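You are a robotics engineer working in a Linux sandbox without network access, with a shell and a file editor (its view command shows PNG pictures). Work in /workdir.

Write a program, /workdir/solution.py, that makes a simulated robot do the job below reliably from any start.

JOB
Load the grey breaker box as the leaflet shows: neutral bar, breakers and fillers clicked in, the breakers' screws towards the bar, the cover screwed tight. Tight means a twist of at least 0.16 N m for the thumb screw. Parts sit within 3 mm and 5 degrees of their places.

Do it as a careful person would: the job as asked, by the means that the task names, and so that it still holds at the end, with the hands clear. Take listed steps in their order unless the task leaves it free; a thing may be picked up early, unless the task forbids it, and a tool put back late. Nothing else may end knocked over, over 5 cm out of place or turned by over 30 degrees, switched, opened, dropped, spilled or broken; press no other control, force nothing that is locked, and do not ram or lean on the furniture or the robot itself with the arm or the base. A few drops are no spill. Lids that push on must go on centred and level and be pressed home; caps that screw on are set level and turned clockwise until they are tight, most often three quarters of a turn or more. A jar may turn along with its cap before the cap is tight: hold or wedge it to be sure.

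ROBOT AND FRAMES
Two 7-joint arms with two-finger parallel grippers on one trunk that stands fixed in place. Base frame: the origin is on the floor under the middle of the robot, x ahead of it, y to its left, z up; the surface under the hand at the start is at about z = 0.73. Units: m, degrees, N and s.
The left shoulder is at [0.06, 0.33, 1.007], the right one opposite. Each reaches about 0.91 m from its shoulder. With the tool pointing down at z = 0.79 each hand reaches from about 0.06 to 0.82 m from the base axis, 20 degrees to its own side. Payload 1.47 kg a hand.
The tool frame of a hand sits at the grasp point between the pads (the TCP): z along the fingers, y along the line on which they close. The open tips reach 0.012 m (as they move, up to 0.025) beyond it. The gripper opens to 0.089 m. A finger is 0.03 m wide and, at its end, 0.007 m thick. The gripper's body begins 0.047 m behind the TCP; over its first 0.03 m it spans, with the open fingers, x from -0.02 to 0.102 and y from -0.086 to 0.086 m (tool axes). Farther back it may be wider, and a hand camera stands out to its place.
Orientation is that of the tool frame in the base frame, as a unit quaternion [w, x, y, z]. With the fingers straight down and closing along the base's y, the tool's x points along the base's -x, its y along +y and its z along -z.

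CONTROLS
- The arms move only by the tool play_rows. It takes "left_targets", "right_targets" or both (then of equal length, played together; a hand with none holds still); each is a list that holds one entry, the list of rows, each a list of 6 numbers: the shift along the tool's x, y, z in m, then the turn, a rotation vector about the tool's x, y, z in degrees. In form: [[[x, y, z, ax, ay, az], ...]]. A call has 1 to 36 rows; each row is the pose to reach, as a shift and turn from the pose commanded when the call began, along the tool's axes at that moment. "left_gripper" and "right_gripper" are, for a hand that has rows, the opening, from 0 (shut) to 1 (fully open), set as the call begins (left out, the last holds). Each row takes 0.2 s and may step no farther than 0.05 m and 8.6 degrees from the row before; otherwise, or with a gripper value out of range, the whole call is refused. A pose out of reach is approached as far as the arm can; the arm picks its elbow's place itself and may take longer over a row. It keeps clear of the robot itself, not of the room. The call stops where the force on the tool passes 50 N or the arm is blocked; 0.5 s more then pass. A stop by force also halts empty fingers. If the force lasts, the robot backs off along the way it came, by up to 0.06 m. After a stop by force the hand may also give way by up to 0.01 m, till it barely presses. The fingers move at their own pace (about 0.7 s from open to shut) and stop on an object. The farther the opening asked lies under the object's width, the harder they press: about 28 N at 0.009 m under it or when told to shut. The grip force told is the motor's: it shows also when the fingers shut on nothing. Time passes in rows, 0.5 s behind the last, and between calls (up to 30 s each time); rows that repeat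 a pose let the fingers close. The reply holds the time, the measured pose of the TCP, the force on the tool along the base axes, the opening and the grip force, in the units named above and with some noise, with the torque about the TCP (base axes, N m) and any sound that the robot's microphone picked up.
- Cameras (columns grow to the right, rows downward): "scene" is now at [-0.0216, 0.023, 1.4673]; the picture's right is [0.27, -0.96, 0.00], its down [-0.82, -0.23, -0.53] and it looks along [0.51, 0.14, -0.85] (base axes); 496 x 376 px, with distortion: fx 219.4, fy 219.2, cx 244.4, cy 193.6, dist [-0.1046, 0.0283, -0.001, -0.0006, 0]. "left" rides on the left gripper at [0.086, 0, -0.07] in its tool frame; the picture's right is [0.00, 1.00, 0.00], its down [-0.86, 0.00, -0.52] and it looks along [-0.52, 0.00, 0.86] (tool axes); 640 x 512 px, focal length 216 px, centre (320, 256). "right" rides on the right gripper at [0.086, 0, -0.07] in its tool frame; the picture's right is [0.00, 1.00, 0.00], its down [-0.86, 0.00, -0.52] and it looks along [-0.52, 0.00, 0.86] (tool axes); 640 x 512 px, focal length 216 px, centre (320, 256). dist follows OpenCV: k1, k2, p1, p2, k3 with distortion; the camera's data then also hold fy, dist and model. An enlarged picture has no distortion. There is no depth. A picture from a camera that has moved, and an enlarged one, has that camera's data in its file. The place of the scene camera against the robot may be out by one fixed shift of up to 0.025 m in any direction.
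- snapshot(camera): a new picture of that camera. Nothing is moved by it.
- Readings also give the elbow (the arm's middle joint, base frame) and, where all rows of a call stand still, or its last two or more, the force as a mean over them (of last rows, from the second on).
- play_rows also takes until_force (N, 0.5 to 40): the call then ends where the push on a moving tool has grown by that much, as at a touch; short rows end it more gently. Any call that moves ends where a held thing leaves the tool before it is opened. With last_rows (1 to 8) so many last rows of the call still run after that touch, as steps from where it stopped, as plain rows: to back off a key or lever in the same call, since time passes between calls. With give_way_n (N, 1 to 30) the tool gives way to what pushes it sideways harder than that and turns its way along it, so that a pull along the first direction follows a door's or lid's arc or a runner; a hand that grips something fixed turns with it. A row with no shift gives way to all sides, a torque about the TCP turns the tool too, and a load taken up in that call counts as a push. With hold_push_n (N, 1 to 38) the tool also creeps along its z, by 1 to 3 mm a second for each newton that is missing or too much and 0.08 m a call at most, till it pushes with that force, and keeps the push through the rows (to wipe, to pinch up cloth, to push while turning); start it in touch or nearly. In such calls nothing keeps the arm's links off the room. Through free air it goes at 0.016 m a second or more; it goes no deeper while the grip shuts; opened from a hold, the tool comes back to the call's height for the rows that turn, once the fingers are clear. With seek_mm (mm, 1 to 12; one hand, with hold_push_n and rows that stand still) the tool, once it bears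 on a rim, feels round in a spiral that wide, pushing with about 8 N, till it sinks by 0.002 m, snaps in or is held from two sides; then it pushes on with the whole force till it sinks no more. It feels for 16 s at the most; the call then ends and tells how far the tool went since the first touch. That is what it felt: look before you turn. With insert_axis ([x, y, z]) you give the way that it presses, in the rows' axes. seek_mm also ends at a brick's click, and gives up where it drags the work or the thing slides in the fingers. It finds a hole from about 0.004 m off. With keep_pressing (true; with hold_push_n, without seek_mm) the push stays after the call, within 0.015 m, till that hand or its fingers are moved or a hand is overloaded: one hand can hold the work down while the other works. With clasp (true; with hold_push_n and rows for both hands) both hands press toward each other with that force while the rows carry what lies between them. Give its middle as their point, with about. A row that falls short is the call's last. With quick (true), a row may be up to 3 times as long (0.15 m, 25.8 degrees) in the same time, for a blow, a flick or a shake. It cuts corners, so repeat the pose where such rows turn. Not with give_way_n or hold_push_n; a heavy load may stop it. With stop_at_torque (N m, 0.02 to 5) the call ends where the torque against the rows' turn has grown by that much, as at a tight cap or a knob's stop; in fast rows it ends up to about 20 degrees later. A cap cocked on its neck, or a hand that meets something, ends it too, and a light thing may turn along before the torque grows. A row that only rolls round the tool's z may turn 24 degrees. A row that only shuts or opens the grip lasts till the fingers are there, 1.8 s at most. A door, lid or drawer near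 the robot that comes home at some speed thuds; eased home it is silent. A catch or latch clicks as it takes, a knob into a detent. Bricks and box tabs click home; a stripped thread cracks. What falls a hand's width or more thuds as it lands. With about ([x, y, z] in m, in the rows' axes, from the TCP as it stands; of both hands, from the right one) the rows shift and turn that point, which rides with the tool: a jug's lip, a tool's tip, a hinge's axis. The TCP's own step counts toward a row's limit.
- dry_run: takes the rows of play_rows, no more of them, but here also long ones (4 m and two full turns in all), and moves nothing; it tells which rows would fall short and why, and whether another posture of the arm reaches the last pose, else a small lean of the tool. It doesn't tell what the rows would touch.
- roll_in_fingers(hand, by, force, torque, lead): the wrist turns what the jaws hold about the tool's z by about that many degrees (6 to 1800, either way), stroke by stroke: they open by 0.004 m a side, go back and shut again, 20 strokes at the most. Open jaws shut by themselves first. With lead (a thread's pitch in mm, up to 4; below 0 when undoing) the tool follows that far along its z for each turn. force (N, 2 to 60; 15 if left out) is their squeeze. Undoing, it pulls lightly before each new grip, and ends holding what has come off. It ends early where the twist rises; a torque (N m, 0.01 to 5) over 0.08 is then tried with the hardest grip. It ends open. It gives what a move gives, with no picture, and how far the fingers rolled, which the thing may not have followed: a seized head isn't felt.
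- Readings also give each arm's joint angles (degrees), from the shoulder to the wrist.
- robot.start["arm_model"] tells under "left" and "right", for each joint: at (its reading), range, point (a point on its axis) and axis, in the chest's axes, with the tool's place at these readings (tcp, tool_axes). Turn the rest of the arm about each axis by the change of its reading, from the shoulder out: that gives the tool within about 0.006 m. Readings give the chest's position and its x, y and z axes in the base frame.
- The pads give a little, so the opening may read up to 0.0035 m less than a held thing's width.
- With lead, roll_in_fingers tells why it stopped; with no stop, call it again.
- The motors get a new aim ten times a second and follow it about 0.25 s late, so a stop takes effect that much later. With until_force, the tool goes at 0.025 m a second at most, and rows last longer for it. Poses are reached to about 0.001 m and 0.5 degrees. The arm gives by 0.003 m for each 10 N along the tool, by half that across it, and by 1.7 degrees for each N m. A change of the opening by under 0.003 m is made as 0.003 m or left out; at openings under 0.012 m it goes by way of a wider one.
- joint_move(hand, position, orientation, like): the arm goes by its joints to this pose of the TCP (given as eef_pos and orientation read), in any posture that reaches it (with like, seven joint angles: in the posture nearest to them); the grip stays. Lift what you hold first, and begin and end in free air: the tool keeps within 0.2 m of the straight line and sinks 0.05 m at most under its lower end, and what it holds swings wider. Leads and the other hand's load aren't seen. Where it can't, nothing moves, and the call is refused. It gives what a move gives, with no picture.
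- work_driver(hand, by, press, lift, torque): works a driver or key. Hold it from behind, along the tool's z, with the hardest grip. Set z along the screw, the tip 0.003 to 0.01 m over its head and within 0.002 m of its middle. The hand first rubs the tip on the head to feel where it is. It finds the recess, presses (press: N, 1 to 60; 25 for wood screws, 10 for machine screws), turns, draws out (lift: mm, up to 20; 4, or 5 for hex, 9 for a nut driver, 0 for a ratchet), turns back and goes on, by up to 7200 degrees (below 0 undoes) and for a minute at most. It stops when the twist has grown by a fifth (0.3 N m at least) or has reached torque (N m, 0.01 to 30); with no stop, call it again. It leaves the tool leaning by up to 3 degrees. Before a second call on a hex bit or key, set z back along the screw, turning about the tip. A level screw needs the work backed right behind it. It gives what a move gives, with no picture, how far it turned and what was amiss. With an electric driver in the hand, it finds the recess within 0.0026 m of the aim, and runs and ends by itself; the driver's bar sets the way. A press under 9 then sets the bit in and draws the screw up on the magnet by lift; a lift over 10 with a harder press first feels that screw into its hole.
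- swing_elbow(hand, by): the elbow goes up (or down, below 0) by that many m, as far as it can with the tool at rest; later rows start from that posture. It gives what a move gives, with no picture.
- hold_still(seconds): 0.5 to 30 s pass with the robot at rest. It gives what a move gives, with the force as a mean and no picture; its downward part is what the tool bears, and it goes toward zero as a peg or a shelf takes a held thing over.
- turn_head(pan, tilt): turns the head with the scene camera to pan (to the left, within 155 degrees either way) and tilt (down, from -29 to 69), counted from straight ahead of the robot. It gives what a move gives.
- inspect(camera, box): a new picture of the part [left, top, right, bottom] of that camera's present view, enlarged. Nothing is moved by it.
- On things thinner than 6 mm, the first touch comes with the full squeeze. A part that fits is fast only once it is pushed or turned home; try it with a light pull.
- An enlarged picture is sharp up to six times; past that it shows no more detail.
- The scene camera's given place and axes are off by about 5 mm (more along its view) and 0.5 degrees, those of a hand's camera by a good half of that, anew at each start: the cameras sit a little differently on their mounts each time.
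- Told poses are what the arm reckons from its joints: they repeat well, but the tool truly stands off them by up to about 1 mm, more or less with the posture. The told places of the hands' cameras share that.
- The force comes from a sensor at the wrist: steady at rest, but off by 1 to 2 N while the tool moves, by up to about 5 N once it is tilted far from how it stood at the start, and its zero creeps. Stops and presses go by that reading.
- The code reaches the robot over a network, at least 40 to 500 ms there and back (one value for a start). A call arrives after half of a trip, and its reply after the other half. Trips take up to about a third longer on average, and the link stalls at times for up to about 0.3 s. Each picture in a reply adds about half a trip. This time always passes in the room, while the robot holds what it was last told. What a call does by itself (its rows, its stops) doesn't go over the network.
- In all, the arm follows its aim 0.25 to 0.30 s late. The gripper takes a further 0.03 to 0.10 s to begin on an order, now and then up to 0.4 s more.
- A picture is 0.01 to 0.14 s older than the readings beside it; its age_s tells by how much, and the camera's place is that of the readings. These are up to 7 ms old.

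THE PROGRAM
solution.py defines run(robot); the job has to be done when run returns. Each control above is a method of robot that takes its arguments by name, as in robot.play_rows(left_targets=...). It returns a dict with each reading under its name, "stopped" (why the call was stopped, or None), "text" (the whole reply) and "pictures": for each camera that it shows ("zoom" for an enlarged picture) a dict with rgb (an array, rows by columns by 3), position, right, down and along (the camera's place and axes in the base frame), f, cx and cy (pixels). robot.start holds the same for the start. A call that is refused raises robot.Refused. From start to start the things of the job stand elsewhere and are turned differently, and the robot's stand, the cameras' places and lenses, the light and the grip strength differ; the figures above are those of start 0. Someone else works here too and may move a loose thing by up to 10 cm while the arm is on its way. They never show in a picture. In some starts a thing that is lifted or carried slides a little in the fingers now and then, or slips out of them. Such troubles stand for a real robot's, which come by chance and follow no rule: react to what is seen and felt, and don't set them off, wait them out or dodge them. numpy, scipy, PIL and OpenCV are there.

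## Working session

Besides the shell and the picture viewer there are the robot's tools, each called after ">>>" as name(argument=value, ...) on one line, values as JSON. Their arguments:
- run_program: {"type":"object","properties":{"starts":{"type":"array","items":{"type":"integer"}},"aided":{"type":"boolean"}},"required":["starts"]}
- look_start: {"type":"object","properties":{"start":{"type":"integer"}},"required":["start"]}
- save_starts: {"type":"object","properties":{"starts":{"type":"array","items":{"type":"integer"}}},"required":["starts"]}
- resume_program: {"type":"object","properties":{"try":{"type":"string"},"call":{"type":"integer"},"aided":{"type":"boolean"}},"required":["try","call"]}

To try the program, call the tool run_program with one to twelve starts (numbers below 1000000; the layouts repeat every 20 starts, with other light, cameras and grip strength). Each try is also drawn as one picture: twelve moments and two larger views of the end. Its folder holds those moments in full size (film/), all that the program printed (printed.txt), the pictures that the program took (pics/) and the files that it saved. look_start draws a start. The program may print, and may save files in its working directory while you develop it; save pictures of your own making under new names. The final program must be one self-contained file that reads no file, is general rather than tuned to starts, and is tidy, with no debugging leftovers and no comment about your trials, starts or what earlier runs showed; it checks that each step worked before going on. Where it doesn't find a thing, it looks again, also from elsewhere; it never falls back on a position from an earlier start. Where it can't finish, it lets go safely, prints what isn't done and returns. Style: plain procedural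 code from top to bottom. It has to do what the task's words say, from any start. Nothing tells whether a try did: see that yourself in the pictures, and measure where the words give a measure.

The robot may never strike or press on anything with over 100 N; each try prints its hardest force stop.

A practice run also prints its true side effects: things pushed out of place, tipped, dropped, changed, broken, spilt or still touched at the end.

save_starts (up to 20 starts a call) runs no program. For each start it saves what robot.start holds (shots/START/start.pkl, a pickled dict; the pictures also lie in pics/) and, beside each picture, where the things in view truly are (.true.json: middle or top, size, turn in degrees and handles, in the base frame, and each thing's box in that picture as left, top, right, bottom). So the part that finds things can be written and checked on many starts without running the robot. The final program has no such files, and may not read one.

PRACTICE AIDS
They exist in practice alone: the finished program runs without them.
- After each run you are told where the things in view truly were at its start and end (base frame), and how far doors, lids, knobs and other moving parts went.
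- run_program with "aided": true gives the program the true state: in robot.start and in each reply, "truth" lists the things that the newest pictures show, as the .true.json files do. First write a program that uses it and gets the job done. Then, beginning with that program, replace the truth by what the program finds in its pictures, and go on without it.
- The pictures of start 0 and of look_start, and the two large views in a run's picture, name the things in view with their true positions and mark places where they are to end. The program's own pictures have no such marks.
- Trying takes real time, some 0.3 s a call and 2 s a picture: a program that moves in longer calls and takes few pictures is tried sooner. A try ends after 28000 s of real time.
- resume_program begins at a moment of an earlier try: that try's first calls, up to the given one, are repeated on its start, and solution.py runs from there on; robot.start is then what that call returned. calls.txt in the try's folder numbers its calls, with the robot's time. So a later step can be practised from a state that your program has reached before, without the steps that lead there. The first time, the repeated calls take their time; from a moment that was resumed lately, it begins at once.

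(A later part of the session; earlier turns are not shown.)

View /workdir/pics/m.png

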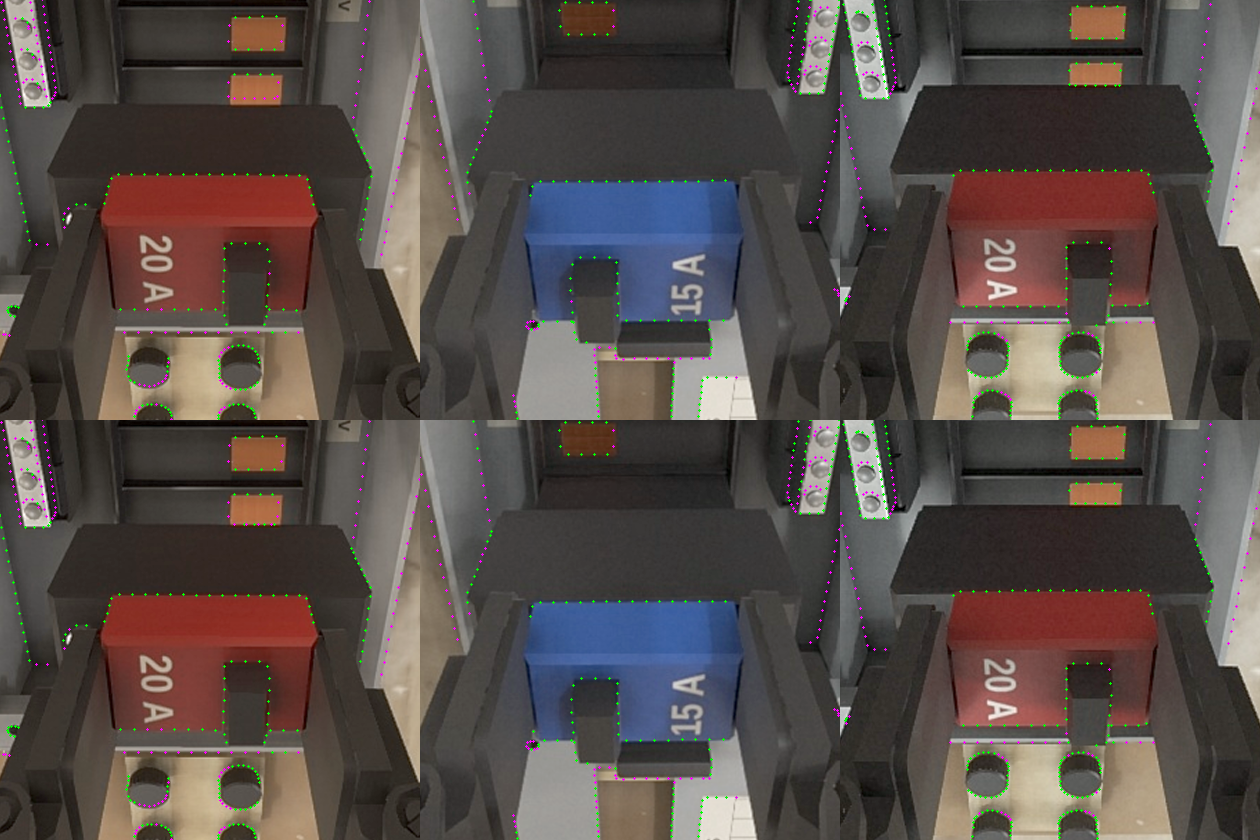

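```bash
cd /workdir && wc -l src/*.py dev/*.py dev/*.sh && cat src/a_geometry.py src/b_shapes.py src/c_contours.py
```

```text
    89 src/a_geometry.py
   189 src/b_shapes.py
   203 src/c_contours.py
    37 src/d_clearance.py
    86 src/e_motion.py
    50 src/f_looking.py
   252 src/g_finding.py
    46 src/h_world.py
   214 src/i_grasps.py
   237 src/j_travel.py
   137 src/k_handling.py
   279 src/l_job.py
    35 src/z_run.py
    47 dev/ba.py
    56 dev/base.py
     5 dev/build.py
    77 dev/debug.py
    10 dev/ed.py
   109 dev/lib.py
    16 dev/mont.py
    21 dev/rect.py
     9 dev/show.py
    11 dev/t1.py
    16 dev/t10.py
    16 dev/t11.py
    15 dev/t12.py
     9 dev/t13.py
    22 dev/t14.py
    13 dev/t15.py
    14 dev/t16.py
    15 dev/t17.py
    12 dev/t18.py
    13 dev/t2.py
    10 dev/t3.py
     3 dev/t4.py
    11 dev/t5.py
    13 dev/t6.py
    14 dev/t7.py
    11 dev/t8.py
    16 dev/t9.py
    14 dev/touch.py
     8 dev/v.py
    30 dev/x0.py
    51 dev/x1.py
    61 dev/x2.py
    13 dev/x3.py
    12 dev/x4.py
    16 dev/x5.py
     6 dev/xlib.py
     1 dev/b.sh
     4 dev/l.sh
  2654 total
import functools
import itertools

import cv2
import numpy as np
from scipy.linalg import block_diag
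from scipy.ndimage import gaussian_filter
from scipy.spatial import ConvexHull
from scipy.spatial.transform import Rotation

MM = 0.001
BOARD_Z = 0.742
TABLE_Z = 0.730
HANDS = ("left", "right")
OTHER = {"left": "right", "right": "left"}
SIDE = {"left": 1.0, "right": -1.0}
BREAKERS = ("green", "red", "blue")


class Mishap(Exception):
    """A step did not go as planned."""


# ---------------------------------------------------------------- poses (4 x 4 matrices)

def frame(axes=None, origin=(0.0, 0.0, 0.0)):
    pose = np.eye(4)
    if axes is not None:
        pose[:3, :3] = axes
    pose[:3, 3] = origin
    return pose


def shift(x=0.0, y=0.0, z=0.0):
    return frame(None, (x, y, z))


def turn(axis, degrees):
    return frame(Rotation.from_euler(axis, degrees, degrees=True).as_matrix())


def inverse(pose):
    axes = np.swapaxes(pose[..., :3, :3], -1, -2)
    result = np.zeros_like(pose)
    result[..., :3, :3] = axes
    result[..., :3, 3] = -np.einsum("...ij,...j->...i", axes, pose[..., :3, 3])
    result[..., 3, 3] = 1.0
    return result


def carry(pose, points):
    return np.asarray(points) @ pose[:3, :3].T + pose[:3, 3]


def unit(vectors):
    return vectors / np.maximum(np.linalg.norm(vectors, axis=-1, keepdims=True), 1e-12)


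def rotation_vector(axes):
    return Rotation.from_matrix(axes).as_rotvec()


def nudged(pose, step, pivot):
    """The pose shifted by step[:3] and turned by the rotation vector step[3:] about pivot."""
    axes = Rotation.from_rotvec(step[3:]).as_matrix()
    return frame(axes, pivot + step[:3] - axes @ pivot) @ pose


def step_between(pose, goal, point):
    """The step that nudges the pose onto the goal, about a point that rides with it."""
    return np.r_[carry(goal, point) - carry(pose, point), rotation_vector(goal[:3, :3] @ pose[:3, :3].T)]


def apart(first, second, point=(0.0, 0.0, 0.0)):
    """Distance (m) between two poses at a point that rides with them, and the angle (degrees)."""
    angle = np.linalg.norm(rotation_vector(first[:3, :3].T @ second[:3, :3]))
    return np.linalg.norm(carry(first, point) - carry(second, point)), np.degrees(angle)


def placed(pose, x=0.0, y=0.0, z=0.0):
    """The pose shifted along its own axes, in mm."""
    return pose @ shift(x * MM, y * MM, z * MM)


def heading(pose):
    return np.degrees(np.arctan2(pose[1, 0], pose[0, 0]))


DOWN = frame(np.diag([-1.0, 1.0, -1.0]))


# ---------------------------------------------------------------- shapes of the things (mm)

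# Colours as log brightness, log red/green and log blue/green.
COLOURS = {
    "board": (4.80, 0.24, -0.32), "black": (3.95, 0.02, 0.00), "grey": (4.85, 0.00, 0.03),
    "white": (5.35, 0.01, -0.03), "red": (4.35, 1.15, -0.10), "blue": (4.30, -0.55, 0.65),
    "green": (4.35, -0.65, -0.55), "copper": (4.45, 0.60, -0.55), "wood": (5.10, 0.12, -0.38),
    "hole": (4.00, 0.12, -0.15), "hand": (3.60, 0.02, 0.00), "shade": (4.10, 0.00, 0.03),
    "tray": (3.70, 0.02, 0.00)}
COLOUR_INDEX = {name: index for index, name in enumerate(COLOURS)}
COLOUR_TABLE = np.array(list(COLOURS.values()))

PITCH = 25.4
SLOT_Y = 15.2
SLOT_Z = 12.5
HOLDER_Y = -52.2
HOLDER_Z = 30.0
RIM_Z = 62.0
COVER_TOP = 9.0
BOARD = (-175, 685), (-255, 105), (-12, 0)
HOLES = [(-146.5, -71.5), (146.5, 71.5), (146.5, -71.5), (-146.5, 71.5)]


def solid(corners, colour):
    """A convex solid: its planes, and its edges with the normals of the two faces at each."""
    corners = np.array(corners, float) * MM
    hull = ConvexHull(corners)
    normals = hull.equations[:, :3]
    edges = [(*corners[np.delete(face, k)], normals[i], normals[j])
             for i, face in enumerate(hull.simplices) for k, j in enumerate(hull.neighbors[i])
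             if i < j and normals[i] @ normals[j] < 0.99999]
    planes = np.unique(np.round(hull.equations, 6) + 0.0, axis=0)
    return {"corners": corners, "faces": corners[hull.simplices], "normals": normals,
            "planes": planes, "edges": np.array(edges), "colour": COLOUR_INDEX[colour]}


def block(x, y, z, colour, top=(0, 0), foot=(0, 0)):
    """A box over the ranges x, y, z; top and foot are chamfers as (inset, height)."""
    levels = {(z[0], foot[0]), (z[0] + foot[1], 0), (z[1] - top[1], 0), (z[1], top[0])}
    return solid([(a, b, height) for height, inset in sorted(levels)
                  for a in (x[0] + inset, x[1] - inset) for b in (y[0] + inset, y[1] - inset)], colour)


def drum(x, y, radius, z, colour, sides=12):
    angles = np.arange(sides) * 2 * np.pi / sides
    radius = radius * 2 / (1 + np.cos(np.pi / sides))
    return solid([(x + radius * np.cos(a), y + radius * np.sin(a), height)
                  for a in angles for height in z], colour)


def span(half, middle=0.0):
    return middle - half, middle + half


def shape(solids, boxes, spacing=3.0):
    """Solids for seeing, sampled along their edges, and plain boxes for keeping clear."""
    planes = np.tile([0.0, 0.0, 0.0, -1.0], (len(solids), max(len(s["planes"]) for s in solids), 1))
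    samples, owners = [], []
    for index, piece in enumerate(solids):
        planes[index, :len(piece["planes"])] = piece["planes"]
        for start, end, first, second in piece["edges"]:
            length = np.linalg.norm(end - start)
            count = max(round(length / (spacing * MM)), int(length > 1.2 * MM))
            for share in (np.arange(count) + 0.5) / max(count, 1):
                samples.append((start + share * (end - start), (end - start) / length, first, second))
                owners.append(index)
    corners = np.vstack([s["corners"] for s in solids])
    middle = (corners.min(0) + corners.max(0)) / 2
    limits = np.array(boxes, float) * MM
    return {"solids": solids, "planes": planes, "colours": np.array([s["colour"] for s in solids]),
            "samples": np.array(samples), "owners": np.array(owners),
            "corners": corners[ConvexHull(corners).vertices], "middle": middle,
            "radius": np.linalg.norm(corners - middle, axis=1).max(),
            "box middles": limits.mean(2), "box halves": (limits[:, :, 1] - limits[:, :, 0]) / 2}


def breaker_shape(poles, colour):
    """x across, y along (the screw at -y), z up from the foot."""
    half = (poles * PITCH - 0.6) / 2
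    toggle = span(half - 5), (3.2, 11.8), (63.2, 72.5)
    solids = [block(span(half), span(37.5), (0, 45), "black", top=(1, 2), foot=(2, 6)),
              block(span(half), span(22), (45, 63.2), colour, top=(1, 2)),
              block(*toggle, "black", top=(0.8, 2))]
    solids += [drum((pole - (poles - 1) / 2) * PITCH, -30, 4.3, (45, 47), "white") for pole in range(poles)]
    return shape(solids, [(span(half), span(37.5), (0, 45)), (span(half), span(22), (45, 63.2)), toggle])


def housing_shape():
    """x along the row of slots, y away from the neutral bar, z up from the underside."""
    walls = [(span(160), (-85, -81.5), (0, RIM_Z)), (span(160), (81.5, 85), (0, RIM_Z)),
             ((-160, -156.5), span(81.5), (0, RIM_Z)), ((156.5, 160), span(81.5), (0, RIM_Z))]
    floor = span(156.5), span(81.5), (0, 4)
    bosses = [(span(10, x), span(10, y), (RIM_Z - 20, RIM_Z)) for x, y in HOLES]
    rails = [(span(132), span(2.8, SLOT_Y + side * 40.6), (4, 20)) for side in (-1, 1)]
    tray = span(128), span(38.5, SLOT_Y), (4, 11.6)
    holder = span(59), span(9, HOLDER_Y), (4, HOLDER_Z)
    clips = [(span(10.5, end * 45), span(1.7, HOLDER_Y + side * 7.3), (HOLDER_Z, 36))
             for end in (-1, 1) for side in (-1, 1)]
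    solids = [block(*box, "grey") for box in walls + bosses]
    solids += [block(*floor, "shade"), block(*tray, "tray"), block(*holder, "tray")]
    solids += [block(*box, "tray", top=(2, 4)) for box in rails]
    solids += [block(span(1, k * PITCH), span(38.5, SLOT_Y), (11.6, 17), "tray") for k in range(-5, 6)]
    solids += [block(span(7, (k - 4.5) * PITCH), span(11, 33.6), (11.6, 11.7), "copper")
               for k in range(10)]
    solids += [drum(x, y, 3.1, (RIM_Z, RIM_Z + 0.05), "hole") for x, y in HOLES]
    inside = span(131), span(43, SLOT_Y), (4, 20)
    return shape(solids, walls + bosses + clips + [floor, inside, holder], spacing=6.0)


def cover_shape():
    """Axes as the housing's, z up from the lower edge of its lip."""
    z = (0, COVER_TOP)
    window = span(23, SLOT_Y)
    plate = [(span(164), (-89, window[0]), z), (span(164), (window[1], 89), z),
             ((-164, -128), window, z), ((128, 164), window, z)]
    handles = [(span(5.6, end * 149), span(25), (COVER_TOP, 29)) for end in (-1, 1)]
    solids = [block(x, y, (COVER_TOP - 0.7, COVER_TOP), "grey") for x, y, _ in plate]
    solids += [block(span(164), sorted((side * 86, side * 89)), z, "grey") for side in (-1, 1)]
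    solids += [block(sorted((end * 161, end * 164)), span(86), z, "grey") for end in (-1, 1)]
    solids += [block(*box, "black", top=(1, 1)) for box in handles]
    solids += [block(span(100), span(20, -45), (COVER_TOP, COVER_TOP + 0.1), "white")]
    solids += [drum(x, y, 3.5, (COVER_TOP, COVER_TOP + 0.05), "hole") for x, y in HOLES]
    return shape(solids, plate + handles, spacing=6.0)


def bar_shape():
    """x along, z up from the underside (the screws on top)."""
    body = span(55), span(5), (0, 16)
    screws = [drum(k * 11.6, 0, 3, (16, 18), "white", 8) for k in range(-4, 5)]
    return shape([block(*body, "white", foot=(0.8, 1.2))] + screws, [body])


def filler_shape():
    boxes = [(span(10.5), span(22.5), (0, 8.5)), (span(12.2), span(26.9), (8.5, 11)), (span(7), span(13), (11, 27))]
    return shape([block(*box, "black", top=(1, 1) if box is boxes[2] else (0, 0)) for box in boxes], boxes, 2.0)


def screw_shape():
    """z up from the tip of the shank."""
    return shape([drum(0, 0, 2.8, (0, 13), "grey", 8), drum(0, 0, 11.4, (13, 25), "black", 24)],
                 [(span(3), span(3), (0, 13)), (span(11.5), span(11.5), (13, 25))])


def board_shape():
    """The board under the kit, in the axes of the cover on its rest, z up from the board's face."""
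    rests = [(span(5, end * 110), span(75), (0, 20)) for end in (-1, 1)]
    rack = span(40, 613), span(40, 5), (0, 20)
    solids = [block(*BOARD, "board")] + [block(*box, "wood") for box in rests + [rack]]
    return shape(solids, [rack] + rests, spacing=10.0)


def plain_shape(*boxes):
    return shape([block(*box, "wood") for box in boxes], boxes, spacing=500.0)


SHAPES = {"red": breaker_shape(1, "red"), "blue": breaker_shape(1, "blue"), "green": breaker_shape(2, "green"),
          "housing": housing_shape(), "cover": cover_shape(), "bar": bar_shape(),
          "filler": filler_shape(), "screw": screw_shape(), "board": board_shape()}
GROUND = plain_shape(BOARD, ((-330, 845), (-268, 330), (-60, -12)))
LEAFLET = plain_shape(((-170, 620), (0, 60), (0, 380)))


def tip_depth(width):
    """How far the fingertips reach beyond the TCP at this opening."""
    return np.sqrt(0.055 ** 2 - (width / 2 - 0.009) ** 2) - 0.030


def gripper_boxes(width):
    """The fingers, their links, the body, the camera and the wrist in the tool frame (mm)."""
    gap, tip = width / 2 / MM, tip_depth(width) / MM
    knuckle = np.interp(gap, (0, 13, 26, 44.5), (51, 64, 74, 86))
    front = np.interp(gap, (0, 13, 26, 44.5), (-32, -36, -42, -52))
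    finger = [(span(15), (gap, gap + 7), (tip - 39, tip)),
              (span(8.5), (gap + 7, gap + 13), (tip - 40, tip - 9)),
              (span(14), (max(gap - 3, 0), gap + 19), (-48, tip - 39)),
              (span(12), (gap + 19, gap + 33), (-62, tip - 45)),
              (span(7), (gap + 33, knuckle), (-90, front))]
    boxes = finger + [(x, (-y[1], -y[0]), z) for x, y, z in finger]
    return boxes + [((-24, 32), span(52), (-85, -47)), (span(38), span(52), (-160, -85)),
                    ((-59, -30), span(17), (-122, -80)), ((70, 111), span(14), (-102, -65)),
                    ((36, 88), span(8), (-128, -86)), (span(50), span(50), (-290, -160))]


@functools.cache
def gripper_shape(millimetres):
    boxes = gripper_boxes(millimetres * MM)
    return shape([block(*box, "hand") for box in boxes], boxes, spacing=200.0)


# ---------------------------------------------------------------- fitting shapes to pictures

CHROMA_WEIGHT = np.array([1.0, 1.6, 1.6])
STEPS = np.arange(-14, 15)


def colour_features(rgb):
    logs = np.log(np.maximum(rgb, 0) + 6.0)
    return np.stack([logs.mean(-1), logs[..., 0] - logs[..., 1], logs[..., 2] - logs[..., 1]], -1)


def pixels(view, points):
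    """Columns and rows (array indices) of points of the base frame, and their depths."""
    local = (points - view["camera"][:3, 3]) @ view["camera"][:3, :3]
    depth = np.maximum(local[..., 2], 1e-6)
    return local[..., :2] * (view["f"] / depth)[..., None] + view["centre"], local[..., 2]


def in_picture(view, spots, depth, margin=3):
    rows, columns = view["rgb"].shape[:2]
    return ((depth > 0.02) & (spots > margin).all(-1)
            & (spots[..., 0] < columns - 1 - margin) & (spots[..., 1] < rows - 1 - margin))


def first_hits(scene, origin, directions):
    """For each ray the index of the thing that it meets first (-1: none), the solid, its colour and how far."""
    nearest = np.full(len(directions), np.inf)
    things, solids = np.full(len(directions), -1), np.zeros(len(directions), int)
    colours = np.full(len(directions), COLOUR_INDEX["wood"])
    for index, (form, pose) in enumerate(scene):
        middle = carry(pose, form["middle"]) - origin
        near = np.flatnonzero(middle @ middle - (directions @ middle) ** 2 < form["radius"] ** 2)
        if not len(near):
            continue
        normals = form["planes"][..., :3].astype(np.float32)
        height = (normals @ carry(inverse(pose), origin) + form["planes"][..., 3]).astype(np.float32)
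        slope = np.tensordot((directions[near] @ pose[:3, :3]).astype(np.float32), normals, (1, 2))
        crossing = -height / np.where(slope == 0, 1e-12, slope)
        entries = np.where(slope < 0, crossing, -np.inf)
        enter = entries.max(2)
        enter[(enter > np.where(slope >= 0, crossing, np.inf).min(2)) | (enter < 0.012)] = np.inf
        closer = enter.min(1) < nearest[near]
        rays, which = near[closer], enter.argmin(1)[closer]
        nearest[rays], things[rays], solids[rays] = enter.min(1)[closer], index, which
        colours[rays] = form["colours"][which]
        if form is SHAPES["bar"]:
            # Bright metal: the faces that do not look up mirror the board.
            upward = normals[which, entries[closer, which].argmax(1)] @ pose[2, :3] > 0.6
            colours[rays[~upward]] = COLOUR_INDEX["board"]
    return things, solids, colours, nearest


def outline(form, pose, view, scene):
    """The points on the thing's edges where the picture must change colour.

    Gives the points and their outward normals in the base frame, the change of colour to be
    expected across each, and the solids that they lie on.
    """
    origin = view["camera"][:3, 3]
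    points, tangents, first, second = np.moveaxis(form["samples"], 1, 0)
    sight = carry(inverse(pose), origin) - points
    facing = 1 * ((first * sight).sum(1) > 0) + 1 * ((second * sight).sum(1) > 0)
    edge = facing > 0 if form is SHAPES["bar"] else facing == 1
    normals = unit(np.cross(sight, tangents))
    seen = np.where(((first * sight).sum(1) > 0) & ((facing == 1) | ((first - second) @ pose[2, :3] > 0)), 1, -1)
    inward = np.where(facing == 1, -(normals * (first + second)).sum(1), seen * (normals * (first - second)).sum(1))
    normals *= -np.sign(inward)[:, None]
    points, normals = carry(pose, points), normals @ pose[:3, :3].T
    chosen = np.flatnonzero(edge & in_picture(view, *pixels(view, points)))
    points, normals, owners = points[chosen], normals[chosen], form["owners"][chosen]
    if not len(chosen):
        return points, normals, normals, owners
    rays = np.vstack([unit(points + side * MM * normals - origin) for side in (-0.3, 0.3, 1.5)])
    hits = first_hits([(form, pose)] + scene + view["hands"], origin, rays)
    things, solids, colours, _ = (np.reshape(found, (3, -1)) for found in hits)
    change = (COLOUR_TABLE[colours[1]] - COLOUR_TABLE[colours[0]]) * CHROMA_WEIGHT
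    keep = ((things[0] == 0) & (solids[0] == owners) & (np.linalg.norm(change, axis=1) > 0.45)
            & (colours[1] == colours[2]) & (colours[1] != COLOUR_INDEX["hand"]))
    return points[keep], normals[keep], unit(change[keep]), owners[keep]


def probe(form, pose, view, scene, reach):
    """Looks across the outline, up to reach either way, for the expected changes of colour."""
    points, normals, change, owners = outline(form, pose, view, scene)
    if not len(points):
        return None
    spots, depth = pixels(view, points)
    step = np.maximum(reach / 11, 0.45 * depth / view["f"])
    across = pixels(view, points + normals * step[:, None])[0] - spots
    along = across[:, ::-1] * (1, -1)
    level = int(np.clip(np.round(np.log2(np.median(np.linalg.norm(across, axis=1)))), 0, 3))
    if level not in view["blurred"]:
        view["blurred"][level] = cv2.GaussianBlur(view["rgb"].astype(np.uint16) * 64, (0, 0), 0.7 * 2 ** level)
    profile = 0.0
    for aside in (-1.5, 0.0, 1.5):
        grid = (spots + aside * along)[:, None] + STEPS[:, None] * across[:, None]
        profile += cv2.remap(view["blurred"][level], grid.astype(np.float32), None, cv2.INTER_LINEAR,
                             borderMode=cv2.BORDER_REPLICATE) / (3 * 64)
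    features = colour_features(profile) * CHROMA_WEIGHT
    strength = np.einsum("nkc,nc->nk", features[:, 6:] - features[:, :-6], change)
    slope = np.linalg.norm(profile[:, 4:-2] - profile[:, 2:-4], axis=2)
    before, middle, after = slope[:, :-2], slope[:, 1:-1], slope[:, 2:]
    peak = (middle > before) & (middle >= after)
    place = STEPS[4:-4] + 0.5 * (before - after) / np.minimum(before - 2 * middle + after, -1e-6)
    sharpness = middle / np.maximum(slope.max(1, keepdims=True), 1e-6)
    return {"points": points, "normals": normals, "owners": owners, "pixel": depth / view["f"],
            "offsets": np.where(peak, place, 0) * step[:, None], "view": view,
            "strengths": np.where(peak, np.clip(strength[:, 1:-1] / 0.35, 0, 1) ** 2 * sharpness, 0)}


def settle(probes, levers, prior, pull, reach):
    """The small step that best lays the outlines on the edges found.

    levers tell how far each outline point moves outward for each unknown. prior is the
    stiffness that holds the step to pull. Gives the step and how well each point is matched.
    """
    offsets = np.vstack([p["offsets"] for p in probes])
    strengths = np.vstack([p["strengths"] for p in probes])
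    floor = np.maximum(0.35 * MM, 0.55 * np.concatenate([p["pixel"] for p in probes]))
    step = np.zeros(levers.shape[1])
    for width in reach * np.array([0.7, 0.7, 0.5, 0.5, 0.35, 0.35, 0.25, 0.25]):
        sigma = np.maximum(width, floor)
        misses = offsets - (levers @ step)[:, None]
        merits = strengths * np.exp(-0.5 * (misses / sigma[:, None]) ** 2)
        best = np.arange(len(merits)), merits.argmax(1)
        weights = merits[best] / (merits[best] + 0.15) / (3 * sigma) ** 2
        step += np.linalg.solve(levers.T @ (levers * weights[:, None]) + prior,
                                levers.T @ (weights * misses[best]) + prior @ (pull - step))
    misses = offsets - (levers @ step)[:, None]
    return step, (np.sqrt(strengths) * np.exp(-0.5 * (misses / (1.6 * floor[:, None])) ** 2)).max(1)


def motion_levers(found, pivot):
    return np.hstack([found["normals"], np.cross(found["points"] - pivot, found["normals"])])


def stiffness(shifts, turns, axes=np.eye(3)):
    """A prior from the play (mm and degrees) that is expected along and about the given axes."""
    blocks = np.kron(np.eye(2), axes)
    return blocks @ np.diag(np.r_[np.multiply(shifts, MM), np.radians(turns)] ** -2.0) @ blocks.T


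RESTING = stiffness((30, 30, 0.05), (0.02, 0.02, 30))
ABOUT_RESTING = stiffness((30, 30, 0.7), (0.15, 0.15, 30))
LOOSE = stiffness((30, 30, 30), (30, 30, 30))


def fit(form, pose, views, scene, prior, reaches=(6, 3, 1.5), fittings=()):
    """Refines a pose. Gives it with the share of the outline that is matched (0 if out of sight).

    fittings are the (shape, pose) pairs that ride on the thing, in its own frame.
    """
    start, matched = pose, np.zeros(1)
    for reach in np.multiply(reaches, MM):
        parts = [(form, pose)] + [(part, pose @ seat) for part, seat in fittings]
        probes = [found for index, part in enumerate(parts) for view in views
                  if (found := probe(*part, view, parts[:index] + parts[index + 1:] + scene, reach))]
        if sum(len(found["points"]) for found in probes) < 12:
            return start, 0.0
        pivot = carry(pose, form["middle"])
        step, matched = settle(probes, np.vstack([motion_levers(found, pivot) for found in probes]),
                               prior, step_between(pose, start, form["middle"]), reach)
        pose = nudged(pose, step, pivot)
    return pose, float(matched.mean())


def seen_there(form, pose, views, scene):
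    """Whether the views bear the pose out; so they do if they show too little of the thing."""
    points = sum(len(outline(form, pose, view, scene)[0]) for view in views)
    return points < 40 or fit(form, pose, views, scene, stiffness((2, 2, 0.5), (0.2, 0.2, 2)), (3, 1.5))[1] > 0.33


def fit_mounts(scene, free, views, reaches=(9, 6, 4, 2.5, 1.5)):
    """Finds how the cameras sit on the hands, together with the poses of the first free things of the scene."""
    start, scene = scene, list(scene)
    mounts = {hand: np.eye(4) for hand in HANDS}
    prior = block_diag(*[stiffness((6, 6, 12), (0.6, 0.6, 0.6))] * 2, *[RESTING] * free)
    for reach in np.multiply(reaches, MM):
        probes, levers = [], []
        pivots = [carry(pose, form["middle"]) for form, pose in scene[:free]]
        for view in views:
            view["camera"] = camera = view["told"] @ mounts[view["hand"]]
            for index, pivot in enumerate(pivots):
                found = probe(*scene[index], view, scene[:index] + scene[index + 1:], reach)
                if found:
                    lever = np.zeros((len(found["points"]), 2 + free, 6))
                    lever[:, 2 + index] = motion_levers(found, pivot)
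                    lever[:, HANDS.index(view["hand"])] = (-motion_levers(found, camera[:3, 3])
                                                           @ np.kron(np.eye(2), camera[:3, :3]))
                    probes.append(found)
                    levers.append(lever.reshape(len(lever), -1))
        pull = [step_between(mounts[hand], np.eye(4), np.zeros(3)) for hand in HANDS]
        pull += [step_between(pose, first, form["middle"]) for (form, pose), (_, first) in zip(scene[:free], start)]
        steps = settle(probes, np.vstack(levers), prior, np.concatenate(pull), reach)[0].reshape(-1, 6)
        for hand, step in zip(HANDS, steps):
            mounts[hand] = mounts[hand] @ nudged(np.eye(4), step, np.zeros(3))
        for index, pivot in enumerate(pivots):
            scene[index] = scene[index][0], nudged(scene[index][1], steps[2 + index], pivot)
    for view in views:
        view["camera"] = view["told"] @ mounts[view["hand"]]
    return mounts, [pose for _, pose in scene[:free]]
```

```bash
cd /workdir && cat src/d_clearance.py src/e_motion.py src/f_looking.py
```

```text
# ---------------------------------------------------------------- keeping clear

def boxes_of(scene):
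    """The plain boxes of (shape, pose) pairs: their middles, axes and half sizes."""
    return (np.vstack([carry(pose, form["box middles"]) for form, pose in scene]),
            np.vstack([np.tile(pose[:3, :3], (len(form["box middles"]), 1, 1)) for form, pose in scene]),
            np.vstack([form["box halves"] for form, _ in scene]))


def clearance(form, poses, scene, limit=0.012):
    """For each pose of the shape, its least gap to the scene (below 0: they overlap), up to limit."""
    poses = np.reshape(poses, (-1, 4, 4))
    result = np.full(len(poses), limit)
    if not scene or not len(poses):
        return result
    middles, axes, halves = boxes_of(scene)
    for own_middle, own_half in zip(form["box middles"], form["box halves"]):
        offsets = middles[None] - (poses[:, :3, :3] @ own_middle + poses[:, :3, 3])[:, None]
        theirs = np.einsum("pbi,bij->pbj", offsets, axes)
        near = (np.abs(theirs) - halves).max(2) < np.linalg.norm(own_half) + limit
        which, box = np.nonzero(near & (result > -0.003)[:, None])
        own = np.einsum("ni,nij->nj", offsets[which, box], poses[which, :3, :3])
        cosines = np.swapaxes(poses[which, :3, :3], 1, 2) @ axes[box]
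        sizes, other = np.abs(cosines), halves[box]
        gaps = np.maximum((np.abs(own) - own_half - np.einsum("nij,nj->ni", sizes, other)).max(1),
                          (np.abs(theirs[which, box]) - other - own_half @ sizes).max(1))
        for i, j in np.ndindex(3, 3):
            i1, i2, j1, j2 = (i + 1) % 3, (i + 2) % 3, (j + 1) % 3, (j + 2) % 3
            gap = (np.abs(own[:, i2] * cosines[:, i1, j] - own[:, i1] * cosines[:, i2, j])
                   - own_half[i1] * sizes[:, i2, j] - own_half[i2] * sizes[:, i1, j]
                   - other[:, j1] * sizes[:, i, j2] - other[:, j2] * sizes[:, i, j1])
            sine = np.sqrt(np.maximum(1 - cosines[:, i, j] ** 2, 1e-9))
            gaps = np.where(sine > 0.05, np.maximum(gaps, gap / sine), gaps)
        np.minimum.at(result, which, gaps)
    return result


# ---------------------------------------------------------------- moving the arms

SHOULDERS = {"left": np.array([0.06, 0.33, 1.007]), "right": np.array([0.06, -0.33, 1.007])}
FULL_WIDTH = 0.0888


def act(world, control, **arguments):
    reply = getattr(world["robot"], control)(**arguments)
    world["readings"].update(reply)
    heard = reply["text"].partition("heard:")[2].partition("\n")[0]
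    world["snaps"] += heard.count("snap")
    world["pops"] += heard.count("pop")
    return reply


def reading(world, hand, name):
    return np.array(world["readings"][f"{hand}_{name}"])


def tool(world, hand):
    axes = Rotation.from_quat(reading(world, hand, "orientation"), scalar_first=True).as_matrix()
    return frame(axes, reading(world, hand, "eef_pos"))


def wrist_state(hand, poses):
    """About how far the arm is stretched (m) and how its last joint stands (degrees) at these poses."""
    axis = poses[..., :3, 2]
    out = poses[..., :3, 3] - 0.247 * axis - SHOULDERS[hand]
    across = unit(out - (out * axis).sum(-1, keepdims=True) * axis)
    roll = np.arctan2((across * poses[..., :3, 1]).sum(-1), (across * poses[..., :3, 0]).sum(-1))
    return np.linalg.norm(out - 0.076 * across, axis=-1), (SIDE[hand] * np.degrees(roll) + 185) % 360 - 180


def leaning(direction):
    """The least turn that takes the downward direction to this one."""
    axis = np.cross((0.0, 0.0, -1.0), direction)
    return Rotation.from_rotvec(unit(axis) * np.arctan2(np.linalg.norm(axis), -direction[2])).as_matrix()


def way(start, goal, roll=0.0, step=0.045):
    """Poses along the straight line; the tool rolls the way round that comes nearest to roll."""
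    swings = [leaning(pose[:3, 2]) for pose in (start, goal)]
    first, last = (heading(swing.T @ pose[:3, :3] @ DOWN[:3, :3]) for swing, pose in zip(swings, (start, goal)))
    roll += (last - first - roll + 180) % 360 - 180
    swing = rotation_vector(swings[0].T @ swings[1])
    count = int(np.ceil(max(np.linalg.norm(goal[:3, 3] - start[:3, 3]) / step,
                            np.hypot(1.3 * np.degrees(np.linalg.norm(swing)), roll) / 7.5, 1)))
    return [frame(swings[0] @ Rotation.from_rotvec(share * swing).as_matrix(),
                  start[:3, 3] + share * (goal[:3, 3] - start[:3, 3])) @ turn("z", first + share * roll) @ DOWN
            for share in np.arange(1, count + 1) / count]


def roll_to(world, hand, goal):
    """About how far the tool must roll to reach the goal within the range of its last joint."""
    return SIDE[hand] * (wrist_state(hand, goal)[1] - reading(world, hand, "joint angles")[6])


def rows_for(start, poses):
    steps = inverse(start) @ np.array(poses)
    return [np.hstack([steps[:, :3, 3], np.degrees(rotation_vector(steps[:, :3, :3]))]).round(5).tolist()]


def follow(world, ways, rest=2, **options):
    """Plays the poses given for one hand or both, with some rows of rest. Gives the last reply."""
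    length = max(len(poses) for poses in ways.values()) + rest
    ways = {hand: poses + poses[-1:] * (length - len(poses)) for hand, poses in ways.items()}
    for part in np.array_split(np.arange(length), (length + 21) // 22):
        rows = {f"{hand}_targets": rows_for(tool(world, hand), poses[part[0]:part[-1] + 1])
                for hand, poses in ways.items()}
        reply = act(world, "play_rows", **rows, **options)
        if reply["stopped"]:
            break
    return reply


def move(world, goals, step=0.045, **options):
    """Moves one hand or both straight to their goals."""
    return follow(world, {hand: way(tool(world, hand), goal, roll_to(world, hand, goal), step)
                          for hand, goal in goals.items()}, **options)


def set_fingers(world, widths):
    orders = {f"{hand}_gripper": float(np.clip(width / FULL_WIDTH, 0, 1)) for hand, width in widths.items()}
    return act(world, "play_rows", **{f"{hand}_targets": [[[0.0] * 6] * 3] for hand in widths}, **orders)


# ---------------------------------------------------------------- taking pictures

CAMERA = frame([[0.0, -0.856, -0.517], [1.0, 0.0, 0.0], [0.0, -0.517, 0.856]], (0.086, 0.0, -0.070))


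def hand_shapes(world):
    return [(gripper_shape(round(reading(world, hand, "grip_width") / MM)), tool(world, hand)) for hand in HANDS]


def look(world, hand, target=None, radius=0.0):
    """A picture from the hand's camera; with a target, enlarged to the ball of that radius about it."""
    if target is None:
        picture = act(world, "snapshot", camera=hand)["pictures"][hand]
    else:
        lens = {"camera": tool(world, hand) @ CAMERA @ world["mounts"][hand], "f": world["focus"][hand],
                "centre": np.array([320.0, 256.0])}
        spot, depth = pixels(lens, np.asarray(target))
        half = np.clip(1.3 * radius * lens["f"] * (1 + ((spot - lens["centre"]) ** 2).sum() / lens["f"] ** 2) ** 0.7
                       / max(depth, 0.02), 55, 315) * np.array([1.0, 0.8])
        corner = np.clip(spot - half, 0, 2 * (lens["centre"] - half))
        box = [int(edge) for edge in np.r_[corner, corner + 2 * half]]
        picture = act(world, "inspect", camera=hand, box=box)["pictures"]["zoom"]
    axes = Rotation.from_matrix(np.c_[picture["right"], picture["down"], picture["along"]]).as_matrix()
    told = frame(axes, picture["position"])
    return {"rgb": np.asarray(picture["rgb"]), "hand": hand, "told": told, "camera": told @ world["mounts"][hand],
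            "f": picture["f"], "centre": np.array([picture["cx"], picture["cy"]]) - 0.5, "blurred": {},
            "hands": hand_shapes(world)}


def hovering(x, y, z, yaw, tip=0.0):
    """The tool pointing down at a point, its camera toward the robot at yaw 0; tip lifts the camera's gaze."""
    return shift(x, y, z) @ turn("z", yaw) @ turn("y", tip) @ DOWN


def first_stops():
    return [(hovering(0.52, left, 0.99, 270, 10), hovering(0.52, right, 0.99, 90, 10))
            for left, right in ((0.16, -0.34), (0.34, -0.17), (0.54, 0.0))]


def board_stops(board):
    """Stops that show the near half of the board from two more sides."""
    def over(along, back, z, yaw, tip):
        x, y, _ = carry(board, (along, back, 0.0))
        return hovering(min(x, 0.56), y, z, yaw, tip)
    pairs = (-0.08, 0.36), (0.10, 0.54), (0.28, 0.72)
    return ([(over(left, -0.17, 0.95, 180, 12), over(right, -0.17, 0.95, 180, 12)) for left, right in pairs]
            + [(over(left, -0.10, 0.95, 90, 8), over(right, -0.10, 0.95, 270, 8))
               for left, right in ((0.20, 0.70), (0.02, 0.52), (-0.16, 0.34))])
```

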